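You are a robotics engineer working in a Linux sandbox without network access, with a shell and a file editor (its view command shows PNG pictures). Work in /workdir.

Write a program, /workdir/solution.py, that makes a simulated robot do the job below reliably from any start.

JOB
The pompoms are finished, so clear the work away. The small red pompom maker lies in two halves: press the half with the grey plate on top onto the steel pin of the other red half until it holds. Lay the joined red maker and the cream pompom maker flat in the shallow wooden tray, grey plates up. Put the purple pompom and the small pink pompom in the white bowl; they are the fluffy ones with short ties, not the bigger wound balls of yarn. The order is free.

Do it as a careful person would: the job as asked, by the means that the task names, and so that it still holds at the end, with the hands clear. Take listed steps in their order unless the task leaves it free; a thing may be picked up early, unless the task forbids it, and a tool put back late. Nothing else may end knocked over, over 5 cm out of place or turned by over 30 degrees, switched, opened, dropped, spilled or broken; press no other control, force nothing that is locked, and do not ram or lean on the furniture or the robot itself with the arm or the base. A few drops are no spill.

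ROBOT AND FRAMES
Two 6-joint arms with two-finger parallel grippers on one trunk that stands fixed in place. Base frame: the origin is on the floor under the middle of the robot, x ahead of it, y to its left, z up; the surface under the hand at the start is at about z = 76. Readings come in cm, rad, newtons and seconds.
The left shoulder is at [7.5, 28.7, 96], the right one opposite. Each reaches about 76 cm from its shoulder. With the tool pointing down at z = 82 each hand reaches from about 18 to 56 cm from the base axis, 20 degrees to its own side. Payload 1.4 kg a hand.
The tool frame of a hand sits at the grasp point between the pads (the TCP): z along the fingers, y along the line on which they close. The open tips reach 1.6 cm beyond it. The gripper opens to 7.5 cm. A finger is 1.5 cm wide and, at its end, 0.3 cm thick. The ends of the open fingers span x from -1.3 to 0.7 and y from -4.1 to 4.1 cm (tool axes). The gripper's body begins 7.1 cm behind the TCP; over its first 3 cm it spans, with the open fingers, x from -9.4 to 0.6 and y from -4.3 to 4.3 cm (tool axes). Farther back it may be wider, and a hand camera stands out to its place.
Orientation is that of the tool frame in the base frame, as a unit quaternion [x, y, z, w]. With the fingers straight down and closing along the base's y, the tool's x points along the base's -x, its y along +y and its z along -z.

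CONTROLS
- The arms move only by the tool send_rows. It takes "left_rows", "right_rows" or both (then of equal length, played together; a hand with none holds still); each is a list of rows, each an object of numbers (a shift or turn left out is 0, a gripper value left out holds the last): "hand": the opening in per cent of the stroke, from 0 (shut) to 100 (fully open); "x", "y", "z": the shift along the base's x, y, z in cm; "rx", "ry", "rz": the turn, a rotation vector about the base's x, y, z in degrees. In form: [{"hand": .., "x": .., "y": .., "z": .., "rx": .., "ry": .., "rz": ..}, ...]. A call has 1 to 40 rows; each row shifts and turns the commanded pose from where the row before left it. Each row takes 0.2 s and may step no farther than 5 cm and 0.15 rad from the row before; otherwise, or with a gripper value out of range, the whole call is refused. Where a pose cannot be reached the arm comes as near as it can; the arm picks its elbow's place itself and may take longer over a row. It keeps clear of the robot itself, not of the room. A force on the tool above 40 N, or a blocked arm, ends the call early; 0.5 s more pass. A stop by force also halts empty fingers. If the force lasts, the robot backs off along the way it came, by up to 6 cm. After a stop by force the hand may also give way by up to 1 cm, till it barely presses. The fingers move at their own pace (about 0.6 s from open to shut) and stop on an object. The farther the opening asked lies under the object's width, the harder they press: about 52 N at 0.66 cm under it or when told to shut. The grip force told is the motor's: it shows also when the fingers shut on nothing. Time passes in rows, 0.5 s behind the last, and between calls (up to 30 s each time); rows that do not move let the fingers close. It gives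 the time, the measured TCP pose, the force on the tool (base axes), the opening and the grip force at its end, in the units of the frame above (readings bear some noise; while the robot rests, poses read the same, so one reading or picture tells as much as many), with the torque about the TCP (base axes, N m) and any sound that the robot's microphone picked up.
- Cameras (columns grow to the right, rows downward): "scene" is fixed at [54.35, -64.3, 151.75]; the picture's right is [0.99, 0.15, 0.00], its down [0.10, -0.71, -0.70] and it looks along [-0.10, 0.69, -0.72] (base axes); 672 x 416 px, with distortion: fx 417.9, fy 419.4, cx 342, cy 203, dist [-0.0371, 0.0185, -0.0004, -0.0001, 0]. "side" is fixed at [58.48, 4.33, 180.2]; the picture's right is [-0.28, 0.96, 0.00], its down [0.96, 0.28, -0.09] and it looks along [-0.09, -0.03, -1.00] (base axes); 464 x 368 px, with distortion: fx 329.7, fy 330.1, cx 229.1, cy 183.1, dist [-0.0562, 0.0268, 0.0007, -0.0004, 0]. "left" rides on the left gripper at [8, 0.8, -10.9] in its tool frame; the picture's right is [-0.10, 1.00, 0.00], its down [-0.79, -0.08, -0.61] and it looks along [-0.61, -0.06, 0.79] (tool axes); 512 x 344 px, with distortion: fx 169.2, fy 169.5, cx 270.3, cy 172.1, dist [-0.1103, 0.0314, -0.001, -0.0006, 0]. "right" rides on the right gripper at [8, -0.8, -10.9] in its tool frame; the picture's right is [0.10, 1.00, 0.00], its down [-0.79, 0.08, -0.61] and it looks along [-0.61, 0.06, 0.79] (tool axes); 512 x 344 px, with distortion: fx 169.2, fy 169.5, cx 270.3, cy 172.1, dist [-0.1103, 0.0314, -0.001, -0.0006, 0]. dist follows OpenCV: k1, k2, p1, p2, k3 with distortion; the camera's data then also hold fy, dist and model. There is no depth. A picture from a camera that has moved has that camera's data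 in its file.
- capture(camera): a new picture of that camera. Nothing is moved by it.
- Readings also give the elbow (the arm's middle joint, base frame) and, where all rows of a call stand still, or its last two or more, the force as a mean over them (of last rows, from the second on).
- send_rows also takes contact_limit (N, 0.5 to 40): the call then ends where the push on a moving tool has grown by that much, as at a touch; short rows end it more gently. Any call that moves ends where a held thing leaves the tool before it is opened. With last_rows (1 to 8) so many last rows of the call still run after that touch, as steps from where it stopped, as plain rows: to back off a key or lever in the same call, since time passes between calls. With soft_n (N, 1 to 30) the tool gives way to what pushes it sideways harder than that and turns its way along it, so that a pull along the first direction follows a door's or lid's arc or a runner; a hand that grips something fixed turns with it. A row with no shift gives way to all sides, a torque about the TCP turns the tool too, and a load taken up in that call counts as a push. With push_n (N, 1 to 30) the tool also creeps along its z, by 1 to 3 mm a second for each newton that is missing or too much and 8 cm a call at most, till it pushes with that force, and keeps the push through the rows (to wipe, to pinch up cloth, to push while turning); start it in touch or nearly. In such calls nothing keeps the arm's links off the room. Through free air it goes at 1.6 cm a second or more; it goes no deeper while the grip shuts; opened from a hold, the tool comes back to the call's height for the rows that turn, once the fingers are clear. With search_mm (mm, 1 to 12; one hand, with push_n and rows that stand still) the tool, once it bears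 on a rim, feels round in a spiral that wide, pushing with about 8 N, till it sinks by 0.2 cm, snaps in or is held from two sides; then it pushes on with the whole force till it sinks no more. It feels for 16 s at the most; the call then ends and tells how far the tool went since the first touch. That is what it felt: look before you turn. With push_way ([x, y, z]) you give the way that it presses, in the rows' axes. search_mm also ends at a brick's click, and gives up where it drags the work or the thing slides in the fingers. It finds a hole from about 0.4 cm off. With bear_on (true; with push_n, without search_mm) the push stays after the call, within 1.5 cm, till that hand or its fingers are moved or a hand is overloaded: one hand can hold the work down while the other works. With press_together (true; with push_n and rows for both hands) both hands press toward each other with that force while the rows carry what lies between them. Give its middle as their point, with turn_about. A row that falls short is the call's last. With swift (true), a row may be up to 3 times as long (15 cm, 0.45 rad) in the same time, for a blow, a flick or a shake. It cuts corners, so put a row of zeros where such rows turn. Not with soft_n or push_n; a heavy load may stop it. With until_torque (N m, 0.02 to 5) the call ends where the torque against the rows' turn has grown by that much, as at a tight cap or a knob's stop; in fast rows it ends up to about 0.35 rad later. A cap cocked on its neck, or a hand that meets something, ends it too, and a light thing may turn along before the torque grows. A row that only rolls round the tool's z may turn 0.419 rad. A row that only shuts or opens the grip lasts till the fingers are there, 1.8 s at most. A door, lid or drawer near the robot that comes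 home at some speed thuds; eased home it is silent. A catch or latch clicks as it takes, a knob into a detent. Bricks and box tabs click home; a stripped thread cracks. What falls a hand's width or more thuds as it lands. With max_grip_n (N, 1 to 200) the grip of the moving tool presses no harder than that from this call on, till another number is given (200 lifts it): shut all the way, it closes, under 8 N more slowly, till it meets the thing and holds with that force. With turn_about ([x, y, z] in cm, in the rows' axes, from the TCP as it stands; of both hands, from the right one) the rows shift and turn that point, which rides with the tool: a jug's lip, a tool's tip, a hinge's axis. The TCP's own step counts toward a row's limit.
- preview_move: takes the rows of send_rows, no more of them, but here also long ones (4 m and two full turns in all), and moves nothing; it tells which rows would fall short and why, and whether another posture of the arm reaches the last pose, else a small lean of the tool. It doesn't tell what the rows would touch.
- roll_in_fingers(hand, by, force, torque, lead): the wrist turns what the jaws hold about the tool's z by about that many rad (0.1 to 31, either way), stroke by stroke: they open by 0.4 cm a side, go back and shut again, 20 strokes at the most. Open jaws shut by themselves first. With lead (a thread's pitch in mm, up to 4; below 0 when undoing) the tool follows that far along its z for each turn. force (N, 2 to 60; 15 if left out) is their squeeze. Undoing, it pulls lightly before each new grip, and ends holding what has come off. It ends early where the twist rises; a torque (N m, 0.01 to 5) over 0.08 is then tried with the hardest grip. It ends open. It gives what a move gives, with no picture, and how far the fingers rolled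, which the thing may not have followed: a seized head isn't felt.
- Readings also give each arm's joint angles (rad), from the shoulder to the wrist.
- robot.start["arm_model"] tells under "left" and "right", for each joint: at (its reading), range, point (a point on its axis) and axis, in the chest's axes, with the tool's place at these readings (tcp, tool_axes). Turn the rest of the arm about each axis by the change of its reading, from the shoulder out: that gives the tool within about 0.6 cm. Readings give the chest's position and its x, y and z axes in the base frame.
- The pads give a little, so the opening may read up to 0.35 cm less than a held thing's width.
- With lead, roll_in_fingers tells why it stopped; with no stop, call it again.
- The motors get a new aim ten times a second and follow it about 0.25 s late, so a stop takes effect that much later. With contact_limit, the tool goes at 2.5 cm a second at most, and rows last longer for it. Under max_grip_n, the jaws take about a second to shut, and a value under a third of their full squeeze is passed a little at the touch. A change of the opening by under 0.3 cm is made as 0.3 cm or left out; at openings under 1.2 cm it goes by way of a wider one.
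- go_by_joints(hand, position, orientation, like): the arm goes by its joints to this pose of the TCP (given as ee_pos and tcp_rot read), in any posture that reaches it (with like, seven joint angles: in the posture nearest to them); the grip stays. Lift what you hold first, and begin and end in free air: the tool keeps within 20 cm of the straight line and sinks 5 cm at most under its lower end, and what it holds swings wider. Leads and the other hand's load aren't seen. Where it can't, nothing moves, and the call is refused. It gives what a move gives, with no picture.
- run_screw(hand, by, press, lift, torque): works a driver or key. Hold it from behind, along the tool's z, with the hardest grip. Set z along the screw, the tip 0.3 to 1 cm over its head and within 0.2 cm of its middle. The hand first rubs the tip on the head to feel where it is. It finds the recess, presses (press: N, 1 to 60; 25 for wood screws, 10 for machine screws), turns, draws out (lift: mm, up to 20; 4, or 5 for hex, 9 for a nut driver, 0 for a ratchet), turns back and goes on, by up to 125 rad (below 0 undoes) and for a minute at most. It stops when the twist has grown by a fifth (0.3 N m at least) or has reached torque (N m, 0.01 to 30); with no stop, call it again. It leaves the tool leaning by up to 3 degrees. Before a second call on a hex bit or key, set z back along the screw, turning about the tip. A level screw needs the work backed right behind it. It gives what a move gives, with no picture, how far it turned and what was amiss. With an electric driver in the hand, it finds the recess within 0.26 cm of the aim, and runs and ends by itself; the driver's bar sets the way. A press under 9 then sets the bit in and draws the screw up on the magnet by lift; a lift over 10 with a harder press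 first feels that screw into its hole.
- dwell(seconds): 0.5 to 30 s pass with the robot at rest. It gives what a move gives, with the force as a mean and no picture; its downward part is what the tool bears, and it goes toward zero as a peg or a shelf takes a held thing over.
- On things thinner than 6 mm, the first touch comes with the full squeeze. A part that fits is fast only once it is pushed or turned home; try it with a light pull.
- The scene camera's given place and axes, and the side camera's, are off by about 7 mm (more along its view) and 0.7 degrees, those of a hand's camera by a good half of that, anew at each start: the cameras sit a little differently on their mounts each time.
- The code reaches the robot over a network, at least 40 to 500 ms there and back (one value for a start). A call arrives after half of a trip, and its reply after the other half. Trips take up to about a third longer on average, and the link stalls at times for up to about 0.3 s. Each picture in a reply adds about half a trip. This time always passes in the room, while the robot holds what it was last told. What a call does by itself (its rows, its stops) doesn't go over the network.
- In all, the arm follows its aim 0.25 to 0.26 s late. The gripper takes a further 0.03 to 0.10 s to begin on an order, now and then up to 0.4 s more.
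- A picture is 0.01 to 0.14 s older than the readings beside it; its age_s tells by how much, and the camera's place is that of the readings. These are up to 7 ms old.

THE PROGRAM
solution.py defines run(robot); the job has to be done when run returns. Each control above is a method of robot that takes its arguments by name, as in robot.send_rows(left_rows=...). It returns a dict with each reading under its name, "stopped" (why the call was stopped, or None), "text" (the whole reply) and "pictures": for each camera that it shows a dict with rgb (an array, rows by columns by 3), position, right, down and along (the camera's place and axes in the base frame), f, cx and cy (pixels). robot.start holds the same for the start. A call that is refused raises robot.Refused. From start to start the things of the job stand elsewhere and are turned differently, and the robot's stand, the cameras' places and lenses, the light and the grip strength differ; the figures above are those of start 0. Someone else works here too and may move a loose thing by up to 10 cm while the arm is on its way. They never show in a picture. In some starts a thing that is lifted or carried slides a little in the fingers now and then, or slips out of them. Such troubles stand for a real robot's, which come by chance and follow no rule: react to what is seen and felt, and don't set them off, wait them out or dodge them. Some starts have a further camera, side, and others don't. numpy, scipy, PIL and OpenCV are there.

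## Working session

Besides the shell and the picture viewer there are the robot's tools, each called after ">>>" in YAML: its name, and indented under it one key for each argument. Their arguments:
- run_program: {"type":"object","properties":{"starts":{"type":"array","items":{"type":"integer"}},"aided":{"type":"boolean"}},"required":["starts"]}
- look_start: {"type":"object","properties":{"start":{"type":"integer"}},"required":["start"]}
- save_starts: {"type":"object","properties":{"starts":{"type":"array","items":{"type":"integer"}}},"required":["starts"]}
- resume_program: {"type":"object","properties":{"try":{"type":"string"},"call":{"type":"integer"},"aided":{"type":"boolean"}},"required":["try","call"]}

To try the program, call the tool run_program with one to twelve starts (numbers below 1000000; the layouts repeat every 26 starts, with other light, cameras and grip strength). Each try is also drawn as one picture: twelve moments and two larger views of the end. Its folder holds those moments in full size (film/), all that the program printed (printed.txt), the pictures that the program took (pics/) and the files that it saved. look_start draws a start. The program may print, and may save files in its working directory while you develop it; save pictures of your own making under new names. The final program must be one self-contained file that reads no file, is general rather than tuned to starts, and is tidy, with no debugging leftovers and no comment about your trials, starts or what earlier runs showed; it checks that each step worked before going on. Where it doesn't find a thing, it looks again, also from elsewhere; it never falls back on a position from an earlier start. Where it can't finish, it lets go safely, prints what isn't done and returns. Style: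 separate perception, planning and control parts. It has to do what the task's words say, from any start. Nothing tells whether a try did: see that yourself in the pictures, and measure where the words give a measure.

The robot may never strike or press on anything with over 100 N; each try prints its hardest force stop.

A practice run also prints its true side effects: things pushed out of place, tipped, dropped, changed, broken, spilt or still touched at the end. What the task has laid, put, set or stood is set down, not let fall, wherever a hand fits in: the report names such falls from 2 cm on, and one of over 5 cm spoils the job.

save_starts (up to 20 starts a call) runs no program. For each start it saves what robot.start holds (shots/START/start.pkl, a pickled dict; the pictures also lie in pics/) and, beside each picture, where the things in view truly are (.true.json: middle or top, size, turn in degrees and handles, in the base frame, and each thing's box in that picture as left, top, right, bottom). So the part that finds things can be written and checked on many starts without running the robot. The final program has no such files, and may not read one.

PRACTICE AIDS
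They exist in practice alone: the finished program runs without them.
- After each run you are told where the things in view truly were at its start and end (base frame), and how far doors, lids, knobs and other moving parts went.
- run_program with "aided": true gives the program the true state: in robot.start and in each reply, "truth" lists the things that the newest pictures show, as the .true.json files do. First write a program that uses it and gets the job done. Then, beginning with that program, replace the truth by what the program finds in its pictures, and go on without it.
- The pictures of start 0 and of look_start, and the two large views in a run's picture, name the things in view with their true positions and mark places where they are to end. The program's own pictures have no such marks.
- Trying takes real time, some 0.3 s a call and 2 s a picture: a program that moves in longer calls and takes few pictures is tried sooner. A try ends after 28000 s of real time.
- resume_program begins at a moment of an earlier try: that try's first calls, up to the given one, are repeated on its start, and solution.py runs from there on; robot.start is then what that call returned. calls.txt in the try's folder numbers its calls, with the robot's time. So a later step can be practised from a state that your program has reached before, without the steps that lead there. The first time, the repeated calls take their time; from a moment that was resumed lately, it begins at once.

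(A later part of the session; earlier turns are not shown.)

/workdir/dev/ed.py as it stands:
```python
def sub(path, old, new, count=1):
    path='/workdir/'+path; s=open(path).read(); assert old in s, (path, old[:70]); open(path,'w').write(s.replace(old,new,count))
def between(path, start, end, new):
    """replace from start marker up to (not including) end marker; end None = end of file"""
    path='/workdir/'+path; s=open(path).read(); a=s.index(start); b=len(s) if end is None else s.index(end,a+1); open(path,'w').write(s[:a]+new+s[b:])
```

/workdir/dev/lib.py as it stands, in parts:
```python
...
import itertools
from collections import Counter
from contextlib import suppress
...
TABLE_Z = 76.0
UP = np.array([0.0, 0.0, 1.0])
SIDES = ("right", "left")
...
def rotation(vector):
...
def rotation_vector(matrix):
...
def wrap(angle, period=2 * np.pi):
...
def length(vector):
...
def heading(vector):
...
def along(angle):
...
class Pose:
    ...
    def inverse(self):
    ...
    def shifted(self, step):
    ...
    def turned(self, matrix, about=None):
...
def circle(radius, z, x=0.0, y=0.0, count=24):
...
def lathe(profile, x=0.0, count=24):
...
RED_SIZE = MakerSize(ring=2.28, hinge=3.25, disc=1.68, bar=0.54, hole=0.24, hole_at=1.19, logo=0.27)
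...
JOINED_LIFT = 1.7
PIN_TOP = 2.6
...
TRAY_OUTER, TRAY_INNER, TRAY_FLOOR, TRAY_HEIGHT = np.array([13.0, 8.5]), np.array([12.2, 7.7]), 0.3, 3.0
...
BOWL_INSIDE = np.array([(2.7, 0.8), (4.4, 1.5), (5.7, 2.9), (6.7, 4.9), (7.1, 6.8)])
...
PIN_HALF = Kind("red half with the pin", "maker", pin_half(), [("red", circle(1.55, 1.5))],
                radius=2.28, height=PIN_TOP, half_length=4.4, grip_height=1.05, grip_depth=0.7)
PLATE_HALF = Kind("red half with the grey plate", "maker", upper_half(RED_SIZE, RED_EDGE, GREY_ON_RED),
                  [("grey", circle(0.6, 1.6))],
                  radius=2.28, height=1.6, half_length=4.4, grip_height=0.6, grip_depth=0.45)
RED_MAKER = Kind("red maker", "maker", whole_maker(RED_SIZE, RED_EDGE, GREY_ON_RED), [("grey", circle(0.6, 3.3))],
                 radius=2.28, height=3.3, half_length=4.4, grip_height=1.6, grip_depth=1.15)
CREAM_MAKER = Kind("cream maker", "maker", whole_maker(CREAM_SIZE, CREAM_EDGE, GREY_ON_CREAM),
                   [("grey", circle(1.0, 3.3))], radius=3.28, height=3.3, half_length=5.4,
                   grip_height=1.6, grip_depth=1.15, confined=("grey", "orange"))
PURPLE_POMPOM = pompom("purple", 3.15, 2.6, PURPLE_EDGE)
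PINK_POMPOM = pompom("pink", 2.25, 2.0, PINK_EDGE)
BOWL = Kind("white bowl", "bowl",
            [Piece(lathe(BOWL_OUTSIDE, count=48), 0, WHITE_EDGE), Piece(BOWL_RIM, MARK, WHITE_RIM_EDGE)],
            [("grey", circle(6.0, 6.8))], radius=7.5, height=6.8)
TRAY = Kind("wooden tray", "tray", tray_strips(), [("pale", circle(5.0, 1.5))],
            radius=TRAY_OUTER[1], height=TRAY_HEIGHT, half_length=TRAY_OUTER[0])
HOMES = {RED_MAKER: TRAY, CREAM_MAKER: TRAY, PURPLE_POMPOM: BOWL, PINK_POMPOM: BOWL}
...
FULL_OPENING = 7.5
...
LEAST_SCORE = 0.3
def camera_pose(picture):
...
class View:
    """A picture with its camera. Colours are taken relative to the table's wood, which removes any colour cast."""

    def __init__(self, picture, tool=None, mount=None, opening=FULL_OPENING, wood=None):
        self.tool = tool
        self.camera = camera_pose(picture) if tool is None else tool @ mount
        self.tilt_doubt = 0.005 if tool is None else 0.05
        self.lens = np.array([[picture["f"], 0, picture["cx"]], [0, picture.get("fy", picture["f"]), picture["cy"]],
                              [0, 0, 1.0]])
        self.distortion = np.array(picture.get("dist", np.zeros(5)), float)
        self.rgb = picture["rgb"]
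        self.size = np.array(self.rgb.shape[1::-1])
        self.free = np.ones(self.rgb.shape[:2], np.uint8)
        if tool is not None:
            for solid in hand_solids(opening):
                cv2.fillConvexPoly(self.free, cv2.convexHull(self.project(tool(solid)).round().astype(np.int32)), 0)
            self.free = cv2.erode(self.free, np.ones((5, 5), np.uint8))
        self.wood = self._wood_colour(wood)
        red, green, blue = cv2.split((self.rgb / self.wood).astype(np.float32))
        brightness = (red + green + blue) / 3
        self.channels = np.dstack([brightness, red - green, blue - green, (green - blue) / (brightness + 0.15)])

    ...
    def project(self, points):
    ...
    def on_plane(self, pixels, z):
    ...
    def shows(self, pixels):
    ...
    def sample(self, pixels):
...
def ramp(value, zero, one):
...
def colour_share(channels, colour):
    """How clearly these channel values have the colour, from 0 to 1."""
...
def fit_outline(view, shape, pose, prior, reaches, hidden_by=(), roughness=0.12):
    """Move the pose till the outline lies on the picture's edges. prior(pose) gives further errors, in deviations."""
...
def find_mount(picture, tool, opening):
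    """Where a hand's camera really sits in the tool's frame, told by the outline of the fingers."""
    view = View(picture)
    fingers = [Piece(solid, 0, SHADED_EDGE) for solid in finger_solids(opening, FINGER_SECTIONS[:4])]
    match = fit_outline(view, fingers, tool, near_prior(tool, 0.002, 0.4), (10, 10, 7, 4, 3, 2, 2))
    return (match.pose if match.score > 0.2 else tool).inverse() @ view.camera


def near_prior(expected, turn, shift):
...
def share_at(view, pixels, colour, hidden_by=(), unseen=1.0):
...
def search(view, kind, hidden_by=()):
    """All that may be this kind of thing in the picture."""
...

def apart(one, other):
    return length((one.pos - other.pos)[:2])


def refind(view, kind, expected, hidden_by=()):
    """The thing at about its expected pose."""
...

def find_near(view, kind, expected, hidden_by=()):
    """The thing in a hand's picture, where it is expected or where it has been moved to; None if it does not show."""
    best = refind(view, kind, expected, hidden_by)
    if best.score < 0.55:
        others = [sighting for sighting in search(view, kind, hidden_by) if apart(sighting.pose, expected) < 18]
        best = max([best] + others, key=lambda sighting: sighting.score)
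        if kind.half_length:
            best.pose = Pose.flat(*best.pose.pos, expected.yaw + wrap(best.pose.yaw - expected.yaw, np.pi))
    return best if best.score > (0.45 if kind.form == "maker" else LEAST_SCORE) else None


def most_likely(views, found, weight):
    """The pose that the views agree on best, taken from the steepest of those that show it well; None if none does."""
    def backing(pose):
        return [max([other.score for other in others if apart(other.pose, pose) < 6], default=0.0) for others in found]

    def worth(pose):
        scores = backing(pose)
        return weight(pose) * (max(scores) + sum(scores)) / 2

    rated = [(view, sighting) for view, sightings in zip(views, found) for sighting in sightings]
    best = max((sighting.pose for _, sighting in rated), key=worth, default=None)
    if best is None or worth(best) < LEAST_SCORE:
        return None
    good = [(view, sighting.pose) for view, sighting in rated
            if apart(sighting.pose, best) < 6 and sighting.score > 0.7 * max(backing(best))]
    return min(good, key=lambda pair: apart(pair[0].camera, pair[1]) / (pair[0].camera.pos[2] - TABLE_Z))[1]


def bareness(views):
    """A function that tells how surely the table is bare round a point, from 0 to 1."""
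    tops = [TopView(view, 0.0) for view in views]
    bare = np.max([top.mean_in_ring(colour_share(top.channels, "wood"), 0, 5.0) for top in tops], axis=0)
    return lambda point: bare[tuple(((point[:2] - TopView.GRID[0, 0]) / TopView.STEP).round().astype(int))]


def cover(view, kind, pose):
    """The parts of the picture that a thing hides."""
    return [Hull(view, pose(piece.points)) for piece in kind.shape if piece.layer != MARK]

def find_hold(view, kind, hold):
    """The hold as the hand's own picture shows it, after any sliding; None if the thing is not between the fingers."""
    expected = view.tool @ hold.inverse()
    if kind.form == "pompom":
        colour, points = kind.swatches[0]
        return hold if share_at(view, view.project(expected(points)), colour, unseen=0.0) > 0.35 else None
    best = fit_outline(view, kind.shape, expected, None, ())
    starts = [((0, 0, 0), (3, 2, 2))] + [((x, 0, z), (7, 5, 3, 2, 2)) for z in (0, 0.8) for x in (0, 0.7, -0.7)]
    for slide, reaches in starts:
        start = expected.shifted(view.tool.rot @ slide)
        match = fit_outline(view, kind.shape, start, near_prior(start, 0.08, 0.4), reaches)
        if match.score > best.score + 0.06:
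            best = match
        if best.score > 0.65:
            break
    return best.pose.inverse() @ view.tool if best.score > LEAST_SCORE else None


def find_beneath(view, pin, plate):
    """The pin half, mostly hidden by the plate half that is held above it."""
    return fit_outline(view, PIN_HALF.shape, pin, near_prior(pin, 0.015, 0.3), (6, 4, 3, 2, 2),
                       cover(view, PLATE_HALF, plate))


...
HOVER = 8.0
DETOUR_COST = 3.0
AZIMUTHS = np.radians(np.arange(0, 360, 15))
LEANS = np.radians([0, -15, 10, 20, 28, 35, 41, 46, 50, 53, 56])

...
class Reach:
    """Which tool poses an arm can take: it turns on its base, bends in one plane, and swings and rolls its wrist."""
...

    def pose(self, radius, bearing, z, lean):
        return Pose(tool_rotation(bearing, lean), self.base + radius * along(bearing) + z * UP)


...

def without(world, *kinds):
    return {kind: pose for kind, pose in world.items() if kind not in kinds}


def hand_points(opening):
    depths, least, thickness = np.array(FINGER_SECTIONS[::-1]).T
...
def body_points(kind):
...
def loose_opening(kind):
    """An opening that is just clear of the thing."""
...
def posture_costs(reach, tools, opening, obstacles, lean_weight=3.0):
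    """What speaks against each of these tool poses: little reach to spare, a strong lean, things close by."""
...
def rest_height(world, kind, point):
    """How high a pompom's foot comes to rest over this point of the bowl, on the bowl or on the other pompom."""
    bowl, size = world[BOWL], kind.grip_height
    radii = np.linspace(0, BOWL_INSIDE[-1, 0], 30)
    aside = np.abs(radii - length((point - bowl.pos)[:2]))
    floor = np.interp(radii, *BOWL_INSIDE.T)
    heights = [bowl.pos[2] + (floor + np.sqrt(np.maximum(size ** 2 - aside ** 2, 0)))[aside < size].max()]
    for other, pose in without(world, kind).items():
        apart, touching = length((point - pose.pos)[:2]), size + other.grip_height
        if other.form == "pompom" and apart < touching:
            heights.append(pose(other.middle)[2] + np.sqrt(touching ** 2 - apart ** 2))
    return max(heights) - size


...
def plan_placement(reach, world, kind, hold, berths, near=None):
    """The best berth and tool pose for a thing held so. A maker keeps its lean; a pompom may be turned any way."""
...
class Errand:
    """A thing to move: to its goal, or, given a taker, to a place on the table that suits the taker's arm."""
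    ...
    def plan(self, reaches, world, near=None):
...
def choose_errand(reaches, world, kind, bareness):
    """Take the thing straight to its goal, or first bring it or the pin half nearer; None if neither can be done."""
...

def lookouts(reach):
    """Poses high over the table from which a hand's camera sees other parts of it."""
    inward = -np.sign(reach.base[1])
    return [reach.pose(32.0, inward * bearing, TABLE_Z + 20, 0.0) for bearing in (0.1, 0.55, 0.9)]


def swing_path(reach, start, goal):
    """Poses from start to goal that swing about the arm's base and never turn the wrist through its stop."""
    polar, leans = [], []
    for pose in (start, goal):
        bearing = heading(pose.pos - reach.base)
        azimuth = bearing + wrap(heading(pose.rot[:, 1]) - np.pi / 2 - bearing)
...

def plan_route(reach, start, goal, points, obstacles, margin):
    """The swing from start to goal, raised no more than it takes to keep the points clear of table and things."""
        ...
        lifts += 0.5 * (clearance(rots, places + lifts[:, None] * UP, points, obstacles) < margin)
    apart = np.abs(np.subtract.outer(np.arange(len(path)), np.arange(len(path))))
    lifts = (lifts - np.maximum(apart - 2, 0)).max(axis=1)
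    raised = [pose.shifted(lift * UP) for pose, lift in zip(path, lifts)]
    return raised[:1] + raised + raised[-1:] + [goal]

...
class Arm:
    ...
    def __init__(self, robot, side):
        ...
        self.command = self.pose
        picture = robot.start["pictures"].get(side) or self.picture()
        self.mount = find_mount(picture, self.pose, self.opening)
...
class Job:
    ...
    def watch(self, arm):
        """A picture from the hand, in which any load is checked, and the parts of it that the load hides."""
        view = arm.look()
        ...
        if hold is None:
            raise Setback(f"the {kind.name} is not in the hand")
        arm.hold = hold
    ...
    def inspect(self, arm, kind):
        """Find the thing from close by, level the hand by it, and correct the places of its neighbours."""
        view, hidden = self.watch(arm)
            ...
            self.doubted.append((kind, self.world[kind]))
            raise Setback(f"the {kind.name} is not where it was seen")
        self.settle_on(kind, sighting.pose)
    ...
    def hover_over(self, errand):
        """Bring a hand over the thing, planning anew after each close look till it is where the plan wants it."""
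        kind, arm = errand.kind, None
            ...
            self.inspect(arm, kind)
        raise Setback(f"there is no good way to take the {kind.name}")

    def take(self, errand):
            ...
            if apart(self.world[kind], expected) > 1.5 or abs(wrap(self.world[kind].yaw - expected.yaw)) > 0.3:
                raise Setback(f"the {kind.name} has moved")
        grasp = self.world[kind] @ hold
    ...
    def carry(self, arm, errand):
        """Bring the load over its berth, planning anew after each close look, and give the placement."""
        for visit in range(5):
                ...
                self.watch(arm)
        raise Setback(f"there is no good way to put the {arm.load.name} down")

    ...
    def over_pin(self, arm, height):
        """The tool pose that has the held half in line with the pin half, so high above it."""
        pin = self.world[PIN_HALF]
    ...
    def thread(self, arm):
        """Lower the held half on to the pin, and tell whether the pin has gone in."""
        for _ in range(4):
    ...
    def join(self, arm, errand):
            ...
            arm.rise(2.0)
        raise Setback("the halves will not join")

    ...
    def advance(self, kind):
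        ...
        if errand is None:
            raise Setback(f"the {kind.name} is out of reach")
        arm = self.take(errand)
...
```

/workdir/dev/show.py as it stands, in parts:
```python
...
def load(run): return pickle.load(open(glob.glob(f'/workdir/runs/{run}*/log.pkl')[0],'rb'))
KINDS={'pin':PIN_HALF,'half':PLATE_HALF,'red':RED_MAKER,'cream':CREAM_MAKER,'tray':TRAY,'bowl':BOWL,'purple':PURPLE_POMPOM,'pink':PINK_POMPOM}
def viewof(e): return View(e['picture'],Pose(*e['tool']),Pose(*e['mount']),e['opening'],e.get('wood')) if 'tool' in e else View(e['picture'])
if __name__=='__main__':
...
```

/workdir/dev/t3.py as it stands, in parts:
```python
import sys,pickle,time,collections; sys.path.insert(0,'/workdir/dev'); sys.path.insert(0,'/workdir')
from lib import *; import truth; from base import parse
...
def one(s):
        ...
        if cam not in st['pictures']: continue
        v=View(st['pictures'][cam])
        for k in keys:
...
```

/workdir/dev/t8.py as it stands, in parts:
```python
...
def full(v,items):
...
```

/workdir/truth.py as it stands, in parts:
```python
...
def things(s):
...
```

```bash
cd /workdir && cut -c1-170 runs/009_start3/moves.txt | head -110
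```

```text
1 r 21  pos [ 23.52 -46.37  98.03] lag [-0.03  0.    0.03] [ 0.4  0.6 -0.3] F [1.9, -0.8, 0.9] w 7.5 0.1 t 5.1
2 l 22  pos [23.64 46.33 98.04] lag [ 0.07 -0.02  0.04] [-0.1  0.5 -0.1] F [3.0, 1.5, 0.4] w 7.5 0.1 t 10.3
5 r 1 {'max_grip_n': 200} pos [ 23.49 -46.37  98.  ] lag [-0.06  0.    0.  ] [ 0.4  0.6 -0.4] F [1.4, -0.9, 1.1] w 7.5 0.1 t 17.9
6 r 21  pos [ 40.76 -21.69  85.94] lag [-0.01 -0.17  0.19] [-0.4 -0.2 -0. ] F [-2.6, -1.0, 0.3] w 7.5 0.0 t 23.0
8 r 4  pos [ 41.51 -21.82  80.37] lag [ 0.3  -0.01  0.45] [-0.6 -0.7 -0.1] F [-0.4, 1.5, 2.3] w 7.5 0.0 t 25.4
9 r 1  pos [ 41.2  -21.86  80.1 ] lag [0.21 0.06 0.37] [-0.3 -0.7 -0.3] F [-0.8, 1.8, 1.5] w 7.5 0.1 t 26.5
11 r 1  pos [ 40.99 -22.08  78.71] lag [ 0.18 -0.01  0.24] [-0.3 -0.5 -0.4] F [1.6, 1.4, 1.3] w 7.5 0.0 t 28.2
13 r 1  pos [ 40.79 -21.96  78.3 ] lag [-0.1  -0.06  0.16] [ 0.1 -0.4 -0.3] F [-4.4, -1.1, 1.4] w 7.5 0.0 t 29.9
14 r 1  pos [ 41.12 -21.92  78.46] lag [ 0.03 -0.05  0.26] [ 0.6 -0.6 -0. ] F [-3.7, -0.2, 0.4] w 7.5 0.0 t 31.0
15 r 1  pos [ 41.05 -21.94  78.18] lag [-0.02 -0.07  0.28] [ 0.4 -0.3 -0. ] F [-3.2, -0.8, 1.4] w 7.5 0.1 t 32.1
16 r 1  pos [ 41.12 -21.9   77.99] lag [ 0.04 -0.05  0.39] [ 0.5 -0.3 -0. ] F [-1.6, -1.4, 1.2] w 7.5 0.1 t 33.1
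17 r 1  pos [ 41.19 -21.92  77.71] lag [ 0.13 -0.06  0.41] [ 0.6 -0.4 -0. ] F [-1.7, -0.5, 1.6] w 7.5 0.0 t 34.2
18 r 1  pos [ 41.29 -21.9   77.68] lag [ 0.28 -0.05  0.51] [ 0.6 -0.7 -0. ] F [-0.2, -0.2, 1.7] w 7.5 0.0 t 35.2
19 r 1  pos [ 41.26 -21.9   77.63] lag [ 0.36 -0.04  0.58] [ 0.4 -0.8 -0. ] F [-2.8, -1.7, 2.6] w 7.5 0.1 t 36.3
20 r 1  pos [ 41.28 -21.88  77.64] lag [ 0.47 -0.01  0.71] [ 0.4 -0.7  0.1] F [2.2, -1.1, 3.1] w 7.5 0.0 t 37.4
21 r 1  pos [ 41.29 -21.9   77.61] lag [ 0.58 -0.02  0.8 ] [ 0.4 -0.7  0.1] F [2.4, -0.7, 5.2] w 7.5 0.1 t 38.4
22 r 3 {'max_grip_n': 40.0} pos [ 41.05 -21.88  77.61] lag [0.34 0.   0.8 ] [ 0.5 -0.7  0.1] F [3.0, -0.9, 4.1] w 4.51 36.2 t 40.7
23 r 3  pos [ 40.32 -21.93  79.26] lag [-0.39 -0.05 -0.55] [0.4 0.9 0.1] F [3.0, -0.4, -3.4] w 4.51 36.6 t 42.2
25 r 15  pos [ 46.14 -12.58  82.67] lag [0.24 0.   0.62] [ 0.6 -0.7 -0.8] F [-5.5, -1.6, 1.4] w 4.51 35.9 t 46.7
27 r 3  pos [ 42.71 -10.07  79.99] lag [-0.18 -0.2  -0.36] [ 0.1  0.5 -0.1] F [1.6, 0.7, -0.1] w 4.51 36.3 t 49.0
28 r 1  pos [ 42.76 -10.02  80.2 ] lag [-0.42 -0.29 -0.84] [-0.2  1.4  0.2] F [-0.7, -1.5, -1.4] w 4.51 36.7 t 50.1
29 r 1  pos [43.16 -9.84 80.81] lag [-0.27 -0.22 -0.77] [-0.3  1.1 -0. ] F [5.5, 1.8, -2.3] w 4.51 36.8 t 51.1
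30 r 1  pos [43.2  -9.86 80.98] lag [-0.21 -0.22 -0.71] [-0.5  0.9 -0.1] F [1.9, 0.0, -2.1] w 4.51 36.2 t 52.2
31 r 1  pos [43.24 -9.88 80.98] lag [-0.12 -0.24 -0.71] [-0.5  0.7 -0.2] F [5.9, 3.0, -0.9] w 4.51 36.3 t 53.3
32 r 1  pos [43.2  -9.84 81.11] lag [-0.08 -0.21 -0.57] [-0.7  0.5 -0.2] F [5.8, 1.8, -1.0] w 4.51 36.8 t 54.3
33 r 1  pos [43.17 -9.8  81.1 ] lag [-0.05 -0.15 -0.48] [-0.3  0.5 -0.3] F [5.0, 2.1, -1.1] w 4.51 36.8 t 55.4
34 r 1  pos [43.11 -9.8  81.1 ] lag [-0.08 -0.1  -0.39] [-0.1  0.4 -0.3] F [1.2, 0.5, -0.8] w 4.51 36.5 t 56.5
35 r 1  pos [43.16 -9.84 81.09] lag [-0.04 -0.09 -0.31] [ 0.   0.3 -0.3] F [2.8, 1.6, 0.3] w 4.51 36.7 t 57.5
36 r 1  pos [43.06 -9.9  81.06] lag [-0.12 -0.13 -0.26] [-0.2  0.3 -0.2] F [-1.5, -2.4, -0.5] w 4.51 36.6 t 58.6
38 r 1  pos [42.86 -9.77 80.8 ] lag [ 0.04 -0.34 -0.51] [-0.4  0.6 -0.1] F [4.7, 1.5, -0.9] w 4.51 36.3 t 60.3
39 r 1  pos [42.69 -9.62 80.83] lag [-0.02 -0.34 -0.66] [-0.5  0.7  0.1] F [5.6, 1.7, -0.4] w 4.51 36.5 t 61.3
40 r 1  pos [42.74 -9.56 80.98] lag [ 0.02 -0.32 -0.66] [-0.5  0.6 -0.2] F [9.5, 3.1, -2.3] w 4.51 36.1 t 62.4
42 r 1  pos [42.63 -9.57 81.07] lag [-0.1  -0.46 -0.69] [-0.8  0.7  0.1] F [-1.8, -0.8, -0.9] w 4.51 35.7 t 64.0
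43 r 1  pos [42.72 -9.39 81.26] lag [-0.08 -0.38 -0.52] [-0.5  0.6 -0.1] F [-5.8, -2.3, -1.5] w 4.51 35.9 t 65.2
44 r 1  pos [42.76 -9.37 81.29] lag [-0.06 -0.34 -0.38] [-0.3  0.4 -0.2] F [-0.3, -0.4, -1.0] w 4.51 36.3 t 66.3
45 r 1  pos [42.77 -9.34 81.29] lag [-0.04 -0.27 -0.25] [-0.2  0.2 -0.1] F [2.6, 0.7, -1.4] w 4.51 36.2 t 67.3
46 r 1  pos [42.72 -9.38 81.27] lag [-0.07 -0.25 -0.14] [-0.2  0.1 -0.3] F [-6.0, -2.6, 0.0] w 4.51 35.9 t 68.4
47 r 1  pos [42.75 -9.39 81.27] lag [-0.06 -0.22 -0.02] [-0.1  0.  -0.3] F [-3.4, -0.7, -0.4] w 4.51 36.0 t 69.5
48 r 1  pos [42.87 -9.29 81.37] lag [ 0.07 -0.1   0.2 ] [ 0.1 -0.4 -0.3] F [-4.5, -2.0, -0.4] w 4.51 36.4 t 70.5
49 r 1  pos [42.91 -9.32 81.34] lag [ 0.2  -0.03  0.36] [ 0.3 -0.7 -0.3] F [-4.8, -1.6, 1.2] w 4.51 36.2 t 71.6
50 r 1  pos [42.82 -9.32 81.18] lag [0.22 0.04 0.36] [ 0.2 -0.6 -0.3] F [0.3, -0.1, 1.2] w 4.51 36.2 t 72.7
51 r 1  pos [42.84 -9.39 81.16] lag [0.3  0.05 0.4 ] [ 0.4 -0.6 -0.3] F [-1.5, -0.8, 1.2] w 4.51 36.7 t 73.7
53 r 1  pos [42.61 -9.56 80.86] lag [0.17 0.03 0.15] [ 0.2 -0.3 -0.4] F [1.1, 0.3, 1.0] w 4.51 36.0 t 75.4
54 r 1  pos [42.58 -9.59 80.87] lag [ 0.04 -0.01 -0.01] [ 0.  -0.  -0.3] F [-2.2, -0.5, 0.9] w 4.51 35.6 t 76.5
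55 r 1  pos [42.74 -9.57 80.86] lag [ 0.09 -0.02 -0.18] [ 0.  -0.1 -0.4] F [2.5, 1.5, -0.4] w 4.51 36.0 t 77.5
56 r 1  pos [42.7  -9.57 80.87] lag [ 0.05 -0.03 -0.34] [-0.1  0.1 -0.4] F [1.4, 0.4, -0.8] w 4.51 36.2 t 78.6
57 r 1  pos [42.66 -9.56 80.89] lag [-0.02 -0.04 -0.49] [-0.2  0.2 -0.4] F [1.9, 0.5, -1.6] w 4.51 36.2 t 79.7
58 r 1  pos [42.52 -9.62 80.93] lag [-0.21 -0.11 -0.6 ] [-0.5  0.6 -0.3] F [0.2, 0.0, -2.1] w 4.51 36.2 t 80.7
59 r 1  pos [42.63 -9.61 81.03] lag [-0.26 -0.15 -0.62] [-0.6  0.8 -0.4] F [-1.8, -0.6, -1.6] w 4.51 36.1 t 81.8
60 r 1  pos [42.89 -9.55 81.08] lag [-0.08 -0.13 -0.62] [-0.4  0.5 -0.3] F [4.7, 2.8, -1.0] w 4.51 35.9 t 82.8
61 r 1  pos [42.73 -9.57 81.15] lag [-0.13 -0.16 -0.57] [-0.5  0.6 -0.2] F [1.0, 1.1, -1.6] w 4.51 36.3 t 83.9
63 r 1  pos [42.78 -9.58 81.14] lag [-0.11 -0.13 -0.38] [-0.4  0.6 -0.2] F [2.5, 0.8, -0.2] w 4.51 36.4 t 85.6
64 r 1  pos [42.84 -9.57 81.06] lag [-0.05 -0.09 -0.26] [-0.3  0.3 -0.2] F [2.2, 0.8, 0.3] w 4.51 36.5 t 86.7
65 r 1  pos [42.85 -9.56 80.9 ] lag [-0.01 -0.05 -0.22] [-0.4  0.2 -0.2] F [3.8, 0.3, -0.2] w 4.51 36.5 t 87.7
66 r 1  pos [42.77 -9.58 80.76] lag [-0.05 -0.03 -0.16] [-0.4  0.2 -0.2] F [3.6, 1.1, 0.4] w 4.51 36.4 t 88.8
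67 r 1  pos [42.84 -9.55 80.74] lag [0.02 0.02 0.02] [-0.2  0.  -0.2] F [2.9, 1.4, 0.6] w 4.51 36.0 t 89.8
68 r 1  pos [42.83 -9.59 80.51] lag [ 0.04  0.03 -0.01] [-0.2  0.  -0.2] F [0.8, 0.6, 1.2] w 4.51 36.2 t 90.9
69 r 1  pos [42.74 -9.64 80.31] lag [-0.03 -0.   -0.01] [-0.2  0.  -0.2] F [0.3, 0.0, -0.2] w 4.51 36.1 t 92.0
70 r 1  pos [42.84 -9.61 80.28] lag [0.05 0.03 0.16] [-0.2 -0.1 -0.2] F [-2.3, -0.5, 1.1] w 4.51 36.0 t 93.0
71 r 1  pos [42.83 -9.58 80.16] lag [0.07 0.07 0.24] [-0.  -0.3 -0.2] F [0.8, 0.4, 0.8] w 4.51 36.4 t 94.1
72 r 1  pos [42.78 -9.65 79.92] lag [0.05 0.03 0.2 ] [-0.  -0.3 -0.2] F [-4.2, -1.8, 1.4] w 4.51 36.2 t 95.2
73 r 1  pos [42.83 -9.6  79.9 ] lag [0.1  0.07 0.38] [-0.1 -0.4 -0.2] F [-1.6, -0.2, 0.8] w 4.51 35.9 t 96.2
74 r 1  pos [42.89 -9.58 79.8 ] lag [0.18 0.11 0.48] [ 0.1 -0.7 -0.2] F [-3.8, -1.9, 1.1] w 4.51 36.3 t 97.3
75 r 1  pos [42.83 -9.63 79.63] lag [0.18 0.09 0.51] [ 0.1 -0.6 -0.4] F [0.0, 0.2, 2.3] w 4.51 36.7 t 98.4
76 r 1  pos [42.83 -9.62 79.61] lag [0.21 0.1  0.69] [ 0.1 -0.6 -0.4] F [-0.2, -0.4, 2.4] w 4.51 36.4 t 99.4
77 r 1  pos [42.86 -9.59 79.58] lag [0.26 0.14 0.86] [ 0.2 -0.7 -0.4] F [-1.7, 0.4, 4.5] w 4.51 36.2 t 100.5
78 r 1  pos [42.86 -9.57 79.53] lag [0.3  0.18 1.01] [ 0.2 -0.6 -0.4] F [0.2, 0.5, 3.4] w 4.51 36.2 t 101.5
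79 r 1  pos [42.84 -9.55 79.42] lag [0.32 0.23 1.1 ] [ 0.4 -0.7 -0.4] F [2.6, 0.5, 3.7] w 4.51 36.3 t 102.6
80 r 1  pos [42.83 -9.54 79.4 ] lag [0.34 0.29 1.28] [ 0.7 -0.7 -0.4] F [2.9, 1.2, 4.2] w 4.51 36.2 t 103.7
81 r 1  pos [42.82 -9.51 79.39] lag [0.36 0.37 1.47] [ 0.7 -0.7 -0.4] F [3.5, 2.0, 5.7] w 4.51 36.1 t 104.7
82 r 1  pos [42.83 -9.53 79.37] lag [0.39 0.41 1.65] [ 0.9 -0.7 -0.4] F [4.4, 1.9, 7.6] w 4.51 35.8 t 105.7
83 r 1  pos [42.84 -9.53 79.33] lag [0.42 0.46 1.81] [ 1.  -0.7 -0.4] F [2.4, 0.6, 8.7] w 4.51 36.0 t 106.8
84 r 1  pos [42.84 -9.57 79.4 ] lag [0.42 0.42 1.28] [ 1.1 -0.7 -0.4] F [5.1, 1.2, 4.5] w 4.51 35.9 t 107.8
86 r 1  pos [42.84 -9.56 79.36] lag [0.42 0.43 1.74] [ 1.1 -0.7 -0.4] F [4.9, 2.3, 7.0] w 4.51 36.0 t 109.6
87 r 1  pos [42.84 -9.53 79.32] lag [0.42 0.47 2.2 ] [ 1.3 -0.6 -0.4] F [4.2, 1.0, 9.3] w 4.51 36.3 t 110.7
88 r 1  pos [42.87 -9.57 79.29] lag [0.45 0.46 2.67] [ 1.6 -0.6 -0.6] F [3.6, 1.7, 10.6] w 4.51 36.0 t 111.7
89 r 1  pos [42.81 -9.49 79.24] lag [0.42 0.54 3.12] [ 1.9 -0.5 -0.4] F [1.0, -0.4, 12.7] w 4.51 35.8 t 112.8
90 r 1  pos [42.83 -9.51 79.19] lag [0.41 0.57 3.57] [ 2.4 -0.5 -0.3] F [-0.1, -0.7, 13.9] w 4.51 36.0 t 113.8
91 r 1  pos [42.78 -9.39 79.16] lag [0.36 0.73 4.04] [ 2.8 -0.5 -0.1] F [-0.3, -0.2, 15.5] w 4.51 36.1 t 114.9
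92 r 1  pos [42.8  -9.37 79.05] lag [0.34 0.88 4.43] [ 3.2 -0.5  0. ] F [-3.9, -3.2, 15.2] w 4.51 36.6 t 116.0
93 r 4  pos [42.84 -9.46 79.26] lag [0.42 0.53 1.49] [ 2.  -0.7 -0.3] F [2.5, 0.1, 4.9] w 4.51 35.9 t 117.6
94 r 2  pos [42.35 -9.92 79.39] lag [-0.07  0.07 -0.38] [ 0.6  0.4 -0.2] F [4.0, 0.7, -1.5] w 4.51 35.5 t 118.9
95 r 1  pos [42.45 -9.82 80.27] lag [-0.31 -0.15 -0.81] [-0.2  0.8 -0.1] F [-1.6, -0.5, -1.7] w 4.51 36.1 t 119.9
96 r 1  pos [42.84 -9.7  80.94] lag [-0.19 -0.28 -0.83] [-0.6  0.9 -0.1] F [2.8, 0.4, -2.8] w 4.51 35.9 t 121.0
98 r 3  pos [42.83 -9.69 83.91] lag [-0.2  -0.27 -0.86] [-0.7  0.9  0. ] F [-3.6, -0.8, -1.9] w 4.51 36.5 t 123.1
99 r 6  pos [ 45.78 -11.39  83.45] lag [0.01 0.15 0.43] [ 0.3 -0.3 -0.3] F [-4.1, 0.3, -0.1] w 4.51 36.6 t 125.2
102 r 16  pos [33.08 -3.04 80.1 ] lag [ 0.02 -0.05 -0.05] [ 0.2  0.2 -0.6] F [0.9, 1.7, 0.7] w 4.51 36.7 t 130.7
104 r 1  pos [32.82 -3.24 79.59] lag [-0.12 -0.27 -0.56] [-0.3  1.2 -0.9] F [5.3, 4.0, -1.7] w 4.51 36.1 t 132.4
105 r 1  pos [32.86 -3.1  79.45] lag [-0.23 -0.35  0.05] [-0.6  1.5 -0.7] F [6.2, 3.9, 0.5] w 4.51 36.5 t 133.5
106 r 1  pos [32.85 -3.09 79.42] lag [-0.31 -0.4   0.45] [-0.8  1.7 -0.5] F [3.2, 3.0, 2.3] w 4.51 36.4 t 134.5
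107 r 1  pos [32.87 -3.1  79.39] lag [-0.37 -0.45  0.83] [-0.6  1.5 -0.4] F [3.1, 1.8, 4.9] w 4.51 36.2 t 135.6
108 r 1  pos [32.88 -3.12 79.35] lag [-0.43 -0.53  1.17] [-0.6  1.5 -0.2] F [-1.6, -2.9, 6.1] w 4.51 36.1 t 136.7
109 r 1  pos [32.86 -3.08 79.34] lag [-0.51 -0.56  1.52] [-0.6  1.4 -0.1] F [-3.2, -3.0, 7.3] w 4.51 36.1 t 137.7
110 r 1  pos [32.88 -3.08 79.32] lag [-0.57 -0.6   1.85] [-0.5  1.4  0. ] F [-2.5, -3.0, 9.0] w 4.51 36.4 t 138.8
112 r 1  pos [32.88 -3.07 79.31] lag [-0.61 -0.62  2.14] [-0.5  1.5  0. ] F [-2.5, -5.0, 9.2] w 4.51 36.5 t 140.4
113 r 1  pos [32.89 -3.05 79.29] lag [-0.64 -0.62  2.42] [-0.5  1.4  0. ] F [-3.6, -4.5, 10.5] w 4.51 36.3 t 141.5
114 r 1  pos [32.88 -3.02 79.26] lag [-0.69 -0.61  2.69] [-0.5  1.4  0. ] F [-4.5, -5.0, 11.2] w 4.51 36.2 t 142.6
115 r 1  pos [32.91 -3.03 79.24] lag [-0.7  -0.62  2.97] [-0.5  1.4  0. ] F [-4.4, -4.8, 13.7] w 4.51 36.3 t 143.6
116 r 1  pos [32.91 -3.01 79.23] lag [-0.73 -0.6   3.26] [-0.5  1.4  0. ] F [-4.3, -4.2, 14.7] w 4.51 36.7 t 144.7
117 r 1  pos [32.92 -2.99 79.21] lag [-0.75 -0.58  3.54] [-0.5  1.5  0. ] F [-5.0, -3.9, 16.0] w 4.51 36.1 t 145.7
118 r 1  pos [32.94 -2.99 79.24] lag [-0.73 -0.58  2.97] [-0.5  1.5  0. ] F [-5.0, -5.6, 13.3] w 4.51 36.8 t 146.8
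119 r 1 {'max_grip_n': 200} pos [33.55 -2.44 77.69] lag [-0.12 -0.03  1.42] [0.4 0.4 0. ] F [0.7, -0.1, 7.2] w 5.8 0.0 t 148.0
120 r 8  pos [33.37 -2.7  84.39] lag [-0.3  -0.29 -0.88] [-0.2  1.2  0. ] F [-1.2, -0.9, -2.1] w 5.81 0.1 t 150.5
121 r 1 {'max_grip_n': 200} pos [33.37 -2.68 84.39] lag [-0.3  -0.27 -0.88] [-0.2  1.2  0.1] F [0.3, -0.2, -1.9] w 7.5 0.0 t 151.8
122 r 1 {'max_grip_n': 200} pos [33.37 -2.67 84.4 ] lag [-0.3  -0.26 -0.87] [-0.2  1.2  0.1] F [0.9, -0.5, -1.7] w 7.5 0.1 t 152.8
123 l 1 {'max_grip_n': 200} pos [23.53 46.28 97.96] lag [-0.04 -0.07 -0.04] [-0.2  0.2 -0.1] F [0.5, -0.2, 0.6] w 7.5 0.1 t 153.9
124 r 28  pos [ 23.88 -46.5   97.95] lag [ 0.33 -0.13 -0.05] [-0.2 -0.1 -0.1] F [2.0, -1.5, 1.4] w 7.5 0.0 t 160.4
127 r 1 {'max_grip_n': 200} pos [ 23.85 -46.5   97.93] lag [ 0.3  -0.13 -0.07] [-0.2 -0.1 -0.1] F [1.6, 0.7, -0.4] w 7.5 0.0 t 167.7
128 r 27  pos [32.41 -4.03 85.86] lag [ 0.09 -0.17  0.11] [ 0.1 -0.4  0.2] F [-2.8, -3.0, -0.1] w 7.5 0.0 t 174.0
130 r 3  pos [32.86 -3.14 81.82] lag [-0.22 -0.13  0.22] [-0.3 -0.1 -0.2] F [-4.8, -3.5, 0.6] w 7.5 0.1 t 176.2
```

```bash
cd /workdir/dev && cat > /tmp/p1.py <<'EOF'
from ed import *
P='src/c_perception.py'
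sub(P,'''    def __init__(self, picture, tool=None, mount=None, opening=FULL_OPENING, wood=None):
        self.tool = tool
        self.camera = camera_pose(picture) if tool is None else tool @ mount
''','''    def __init__(self, picture, camera, tool=None, opening=FULL_OPENING, wood=None):
        self.camera, self.tool = camera, tool
''')
sub(P,"    view = View(picture)\n","    view = View(picture, camera_pose(picture))\n")
between(P,'def find_near(','def bareness(','''def find_near(view, kind, expected, hidden_by=()):
    """The thing in a hand's picture, where it is expected or where it has been moved to; None if it does not show."""
    best = refind(view, kind, expected, hidden_by)
    if best.score < (0.68 if kind is TRAY else 0.55):
        others = search(view, kind, hidden_by)
        if kind is TRAY:
            others += [refind(view, kind, expected.shifted(distance * along(angle)), hidden_by)
                       for distance in (3.0, 7.5) for angle in np.radians(np.arange(0, 360, 45))]
        best = max([best] + [other for other in others if apart(other.pose, expected) < 18],
                   key=lambda sighting: sighting.score)
        if kind.half_length:
            best.pose = Pose.flat(*best.pose.pos, expected.yaw + wrap(best.pose.yaw - expected.yaw, np.pi))
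    return best if best.score > (LEAST_SCORE if kind.form == "pompom" else 0.45) else None


def most_likely(views, kind, weight):
    """The place that the views agree on best, as the name of the steepest view that shows it well and the pose."""
    found = {name: search(view, kind) for name, view in views.items()}

    def backing(pose):
        return [max([other.score for other in others if apart(other.pose, pose) < 6], default=0.0)
                for others in found.values()]

    def worth(pose):
        return weight(pose) * (max(backing(pose)) + sum(backing(pose))) / 2

    def slant(pair):
        camera = views[pair[0]].camera
        return apart(camera, pair[1]) / (camera.pos[2] - TABLE_Z)

    best = max((sighting.pose for sightings in found.values() for sighting in sightings), key=worth, default=None)
    if best is None or worth(best) < LEAST_SCORE:
        return None, None
    return min([(name, sighting.pose) for name, sightings in found.items() for sighting in sightings
                if apart(sighting.pose, best) < 6 and sighting.score > 0.7 * max(backing(best))], key=slant)


''')
between(P,'def find_hold(','def find_beneath(','''def find_in_bowl(view, kind, bowl):
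    """Where the pompom lies in the bowl, by its colour within the rim; None if it does not show there."""
    step = 0.25
    grid = np.mgrid[-7:7:step, -7:7:step].reshape(2, -1).T
    grid = grid[length(grid) < BOWL_INSIDE[-1, 0] - 0.5]
    pixels = view.project(bowl(np.c_[grid, np.full(len(grid), BOWL.height)]))
    share = colour_share(view.sample(pixels), kind.swatches[0][0]) * view.shows(pixels)
    if share.sum() * step ** 2 < 0.35 * kind.radius ** 2:
        return None
    foot = bowl.pos[2] + BOWL_INSIDE[1, 1]
    offset = (view.on_plane(share @ pixels / share.sum(), foot + kind.grip_height) - bowl.pos)[:2]
    offset *= min(1.0, (6.0 - kind.radius) / (length(offset) + 1e-9))
    return Pose.flat(*(bowl.pos[:2] + offset), foot)


def shows_colour(view, kind, pose):
    colour, points = kind.swatches[0]
    return share_at(view, view.project(pose(points)), colour, unseen=0.0) > 0.35


def find_hold(view, kind, hold):
    """A maker's hold as the hand's own picture shows it, after any sliding; None if it is not between the fingers."""
    expected = view.tool @ hold.inverse()
    best = fit_outline(view, kind.shape, expected, None, ())
    starts = [((0, 0, 0), (3, 2, 2))] + [((x, 0, z), (7, 5, 3, 2, 2)) for z in (0, 0.8) for x in (0, 0.7, -0.7)]
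    for slide, reaches in starts:
        start = expected.shifted(view.tool.rot @ slide)
        match = fit_outline(view, kind.shape, start, near_prior(start, 0.08, 0.4), reaches)
        if match.score > best.score + 0.06:
            best = match
        if best.score > 0.65:
            break
    return best.pose.inverse() @ view.tool if best.score > LEAST_SCORE else None


''')
s=open('/workdir/'+P).read()
s+='''

def hangs_on(view, pin, plate):
    """Whether the pin half shows right under the lifted plate half, and no longer where it lay."""
    joined = plate @ Pose.flat(0, 0, -JOINED_LIFT)
    side = view.project(joined(circle(RED_SIZE.ring, 1.2, count=72)))
    top = view.project(pin(lathe([(1.2, 1.5), (1.6, 1.5), (2.0, 1.5)])))
    return (share_at(view, side, "red", cover(view, PLATE_HALF, plate), unseen=0.0) > 0.4
            and share_at(view, top, "red", cover(view, RED_MAKER, joined)) < 0.25)


class Scene:
    """What is known of the things. A hand's close look counts first, and shows how far off the fixed cameras are."""

    def __init__(self, bases):
        self.bases = np.array(bases)
        self.things = [PLATE_HALF, PIN_HALF, CREAM_MAKER, PURPLE_POMPOM, PINK_POMPOM]
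        self.world = {}
        self.stowed = {}
        self.seen_only_by = {}
        self.camera_errors = defaultdict(lambda: [np.zeros(3)])
        self.doubted = []
        self.bareness = None

    @property
    def loose(self):
        return [kind for kind in self.things if kind not in self.stowed]

    def contents(self, home):
        return [kind for kind in self.stowed if HOMES[kind] is home]

    def place(self, kind, pose):
        """Note a thing's pose; what lies in it goes along."""
        if kind in self.world and kind.half_length:
            pose = Pose.flat(*pose.pos, self.world[kind].yaw + wrap(pose.yaw - self.world[kind].yaw, np.pi))
        self.world[kind] = pose
        self.world.update({thing: pose @ self.stowed[thing] for thing in self.contents(kind)})

    def merge_halves(self, pose):
        for half in (PLATE_HALF, PIN_HALF):
            self.things.remove(half)
            self.world.pop(half, None)
            self.seen_only_by.pop(half, None)
        self.things.insert(0, RED_MAKER)
        self.world[RED_MAKER] = pose

    def doubt(self, kind):
        self.doubted.append((kind, self.world[kind]))

    def credit(self, kind, pose):
        """How far to believe a sighting: less out of reach, far from the last one, or where a close look failed."""
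        distance = length((pose.pos - self.bases)[:, :2]).min()
        moved = apart(pose, self.world[kind]) if kind in self.world else 0.0
        doubts = sum(other is kind and apart(pose, place) < 5 for other, place in self.doubted)
        return ramp(distance, 84, 74) * (1.0 if moved < 18 else 0.7) * 0.8 ** doubts

    def camera_error(self, name):
        return np.median(self.camera_errors[name], axis=0)

    def survey(self, pictures):
        """Take in the fixed cameras' pictures, and give the things that they do not show."""
        views = {name: View(picture, camera_pose(picture).shifted(self.camera_error(name)))
                 for name, picture in pictures.items()}
        self.bareness = bareness(views.values())
        self.seen_only_by = {}
        for kind in [TRAY, BOWL] + self.loose:
            name, pose = most_likely(views, kind, partial(self.credit, kind))
            if name:
                self.place(kind, Pose.flat(*pose.pos[:2], TABLE_Z, pose.yaw))
                self.seen_only_by[kind] = name
        return [kind for kind in [TRAY, BOWL] + self.loose if kind not in self.seen_only_by]

    def discover(self, view, kind):
        """Look for a thing anywhere in a hand's picture, and tell whether it shows."""
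        _, pose = most_likely({"hand": view}, kind, partial(self.credit, kind))
        if pose is not None:
            self.place(kind, Pose.flat(*pose.pos[:2], TABLE_Z, pose.yaw))
        return pose is not None

    def correct(self, kind, pose):
        """Note a close look's pose, and shift by its news what only the same fixed camera has shown."""
        name = self.seen_only_by.pop(kind, None)
        if name and apart(pose, self.world[kind]) < 7:
            before = self.camera_error(name)
            self.camera_errors[name].append(before + (pose.pos - self.world[kind].pos) * [1, 1, 0])
            for other in [other for other, camera in self.seen_only_by.items() if camera == name]:
                self.place(other, self.world[other].shifted(self.camera_error(name) - before))
        self.place(kind, pose)

    def sight(self, view, kind, hidden_by=()):
        inside = [hull for thing in self.contents(kind) for hull in cover(view, thing, self.world[thing])]
        return find_near(view, kind, self.world[kind], [*hidden_by, *inside])

    def sight_neighbours(self, view, known, hidden_by):
        """Correct the places of the things round the hand, other than those known."""
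        for kind, pose in without(self.world, *known, *self.stowed).items():
            if apart(pose, view.tool) < 17 + max(kind.radius, kind.half_length):
                wide = kind in self.seen_only_by and kind is not TRAY
                sighting = self.sight(view, kind, hidden_by) if wide else refind(view, kind, pose, hidden_by)
                if sighting and sighting.score > 0.55:
                    self.correct(kind, sighting.pose)

    def seems_home(self, kind):
        if kind not in HOMES:
            return False
        local = self.world[HOMES[kind]].inverse()(self.world[kind].pos)[:2]
        return (np.abs(local) < TRAY_INNER - 2).all() if HOMES[kind] is TRAY else length(local) < BOWL.radius

    def take_stock(self, view, kind):
        """Note whether the thing lies in its home as it should. The view has just shown that home and is level."""
        home = self.world[HOMES[kind]]
        self.stowed.pop(kind, None)
        self.seen_only_by.pop(kind, None)
        if kind.form == "pompom":
            pose, flat = find_in_bowl(view, kind, home), True
        else:
            sighting = find_near(view, kind, self.world.get(kind, home))
            pose = sighting and sighting.pose
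            flat = sighting and length(rotation_vector(sighting.turn)) < 0.14 and pose.pos[2] < home.pos[2] + 1.6
        if pose:
            self.place(kind, pose)
            if flat and self.seems_home(kind):
                self.stowed[kind] = home.inverse() @ self.world[kind]
'''
open('/workdir/'+P,'w').write(s)
# without() moves to the geometry part, apart() too
sub(P,'''def apart(one, other):
    return length((one.pos - other.pos)[:2])


''','')
sub('src/d_planning.py','''def without(world, *kinds):
    return {kind: pose for kind, pose in world.items() if kind not in kinds}


''','')
s=open('/workdir/src/a_geometry.py').read()
s=s.replace("from collections import Counter","from collections import Counter, defaultdict")
s+='''

def apart(one, other):
    return length((one.pos - other.pos)[:2])
'''
open('/workdir/src/a_geometry.py','w').write(s)
sub(P,'''class Scene:''','''def without(world, *kinds):
    return {kind: pose for kind, pose in world.items() if kind not in kinds}


class Scene:''')
D='src/d_planning.py'
sub(D,'''        apart, touching = length((point - pose.pos)[:2]), size + other.grip_height
        if other.form == "pompom" and apart < touching:
            heights.append(pose(other.middle)[2] + np.sqrt(touching ** 2 - apart ** 2))''','''        between, touching = length((point - pose.pos)[:2]), size + other.grip_height
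        if other.form == "pompom" and between < touching:
            heights.append(pose(other.middle)[2] + np.sqrt(touching ** 2 - between ** 2))''')
between(D,'def lookouts(','def swing_path(','''def plan_look(reaches, world, point):
    """The arm and the pose, well above all things, from which a hand's camera shows this point best."""
    options = []
    for side, reach in reaches.items():
        bearing, distance = heading(point - reach.base), reach.distance(point)
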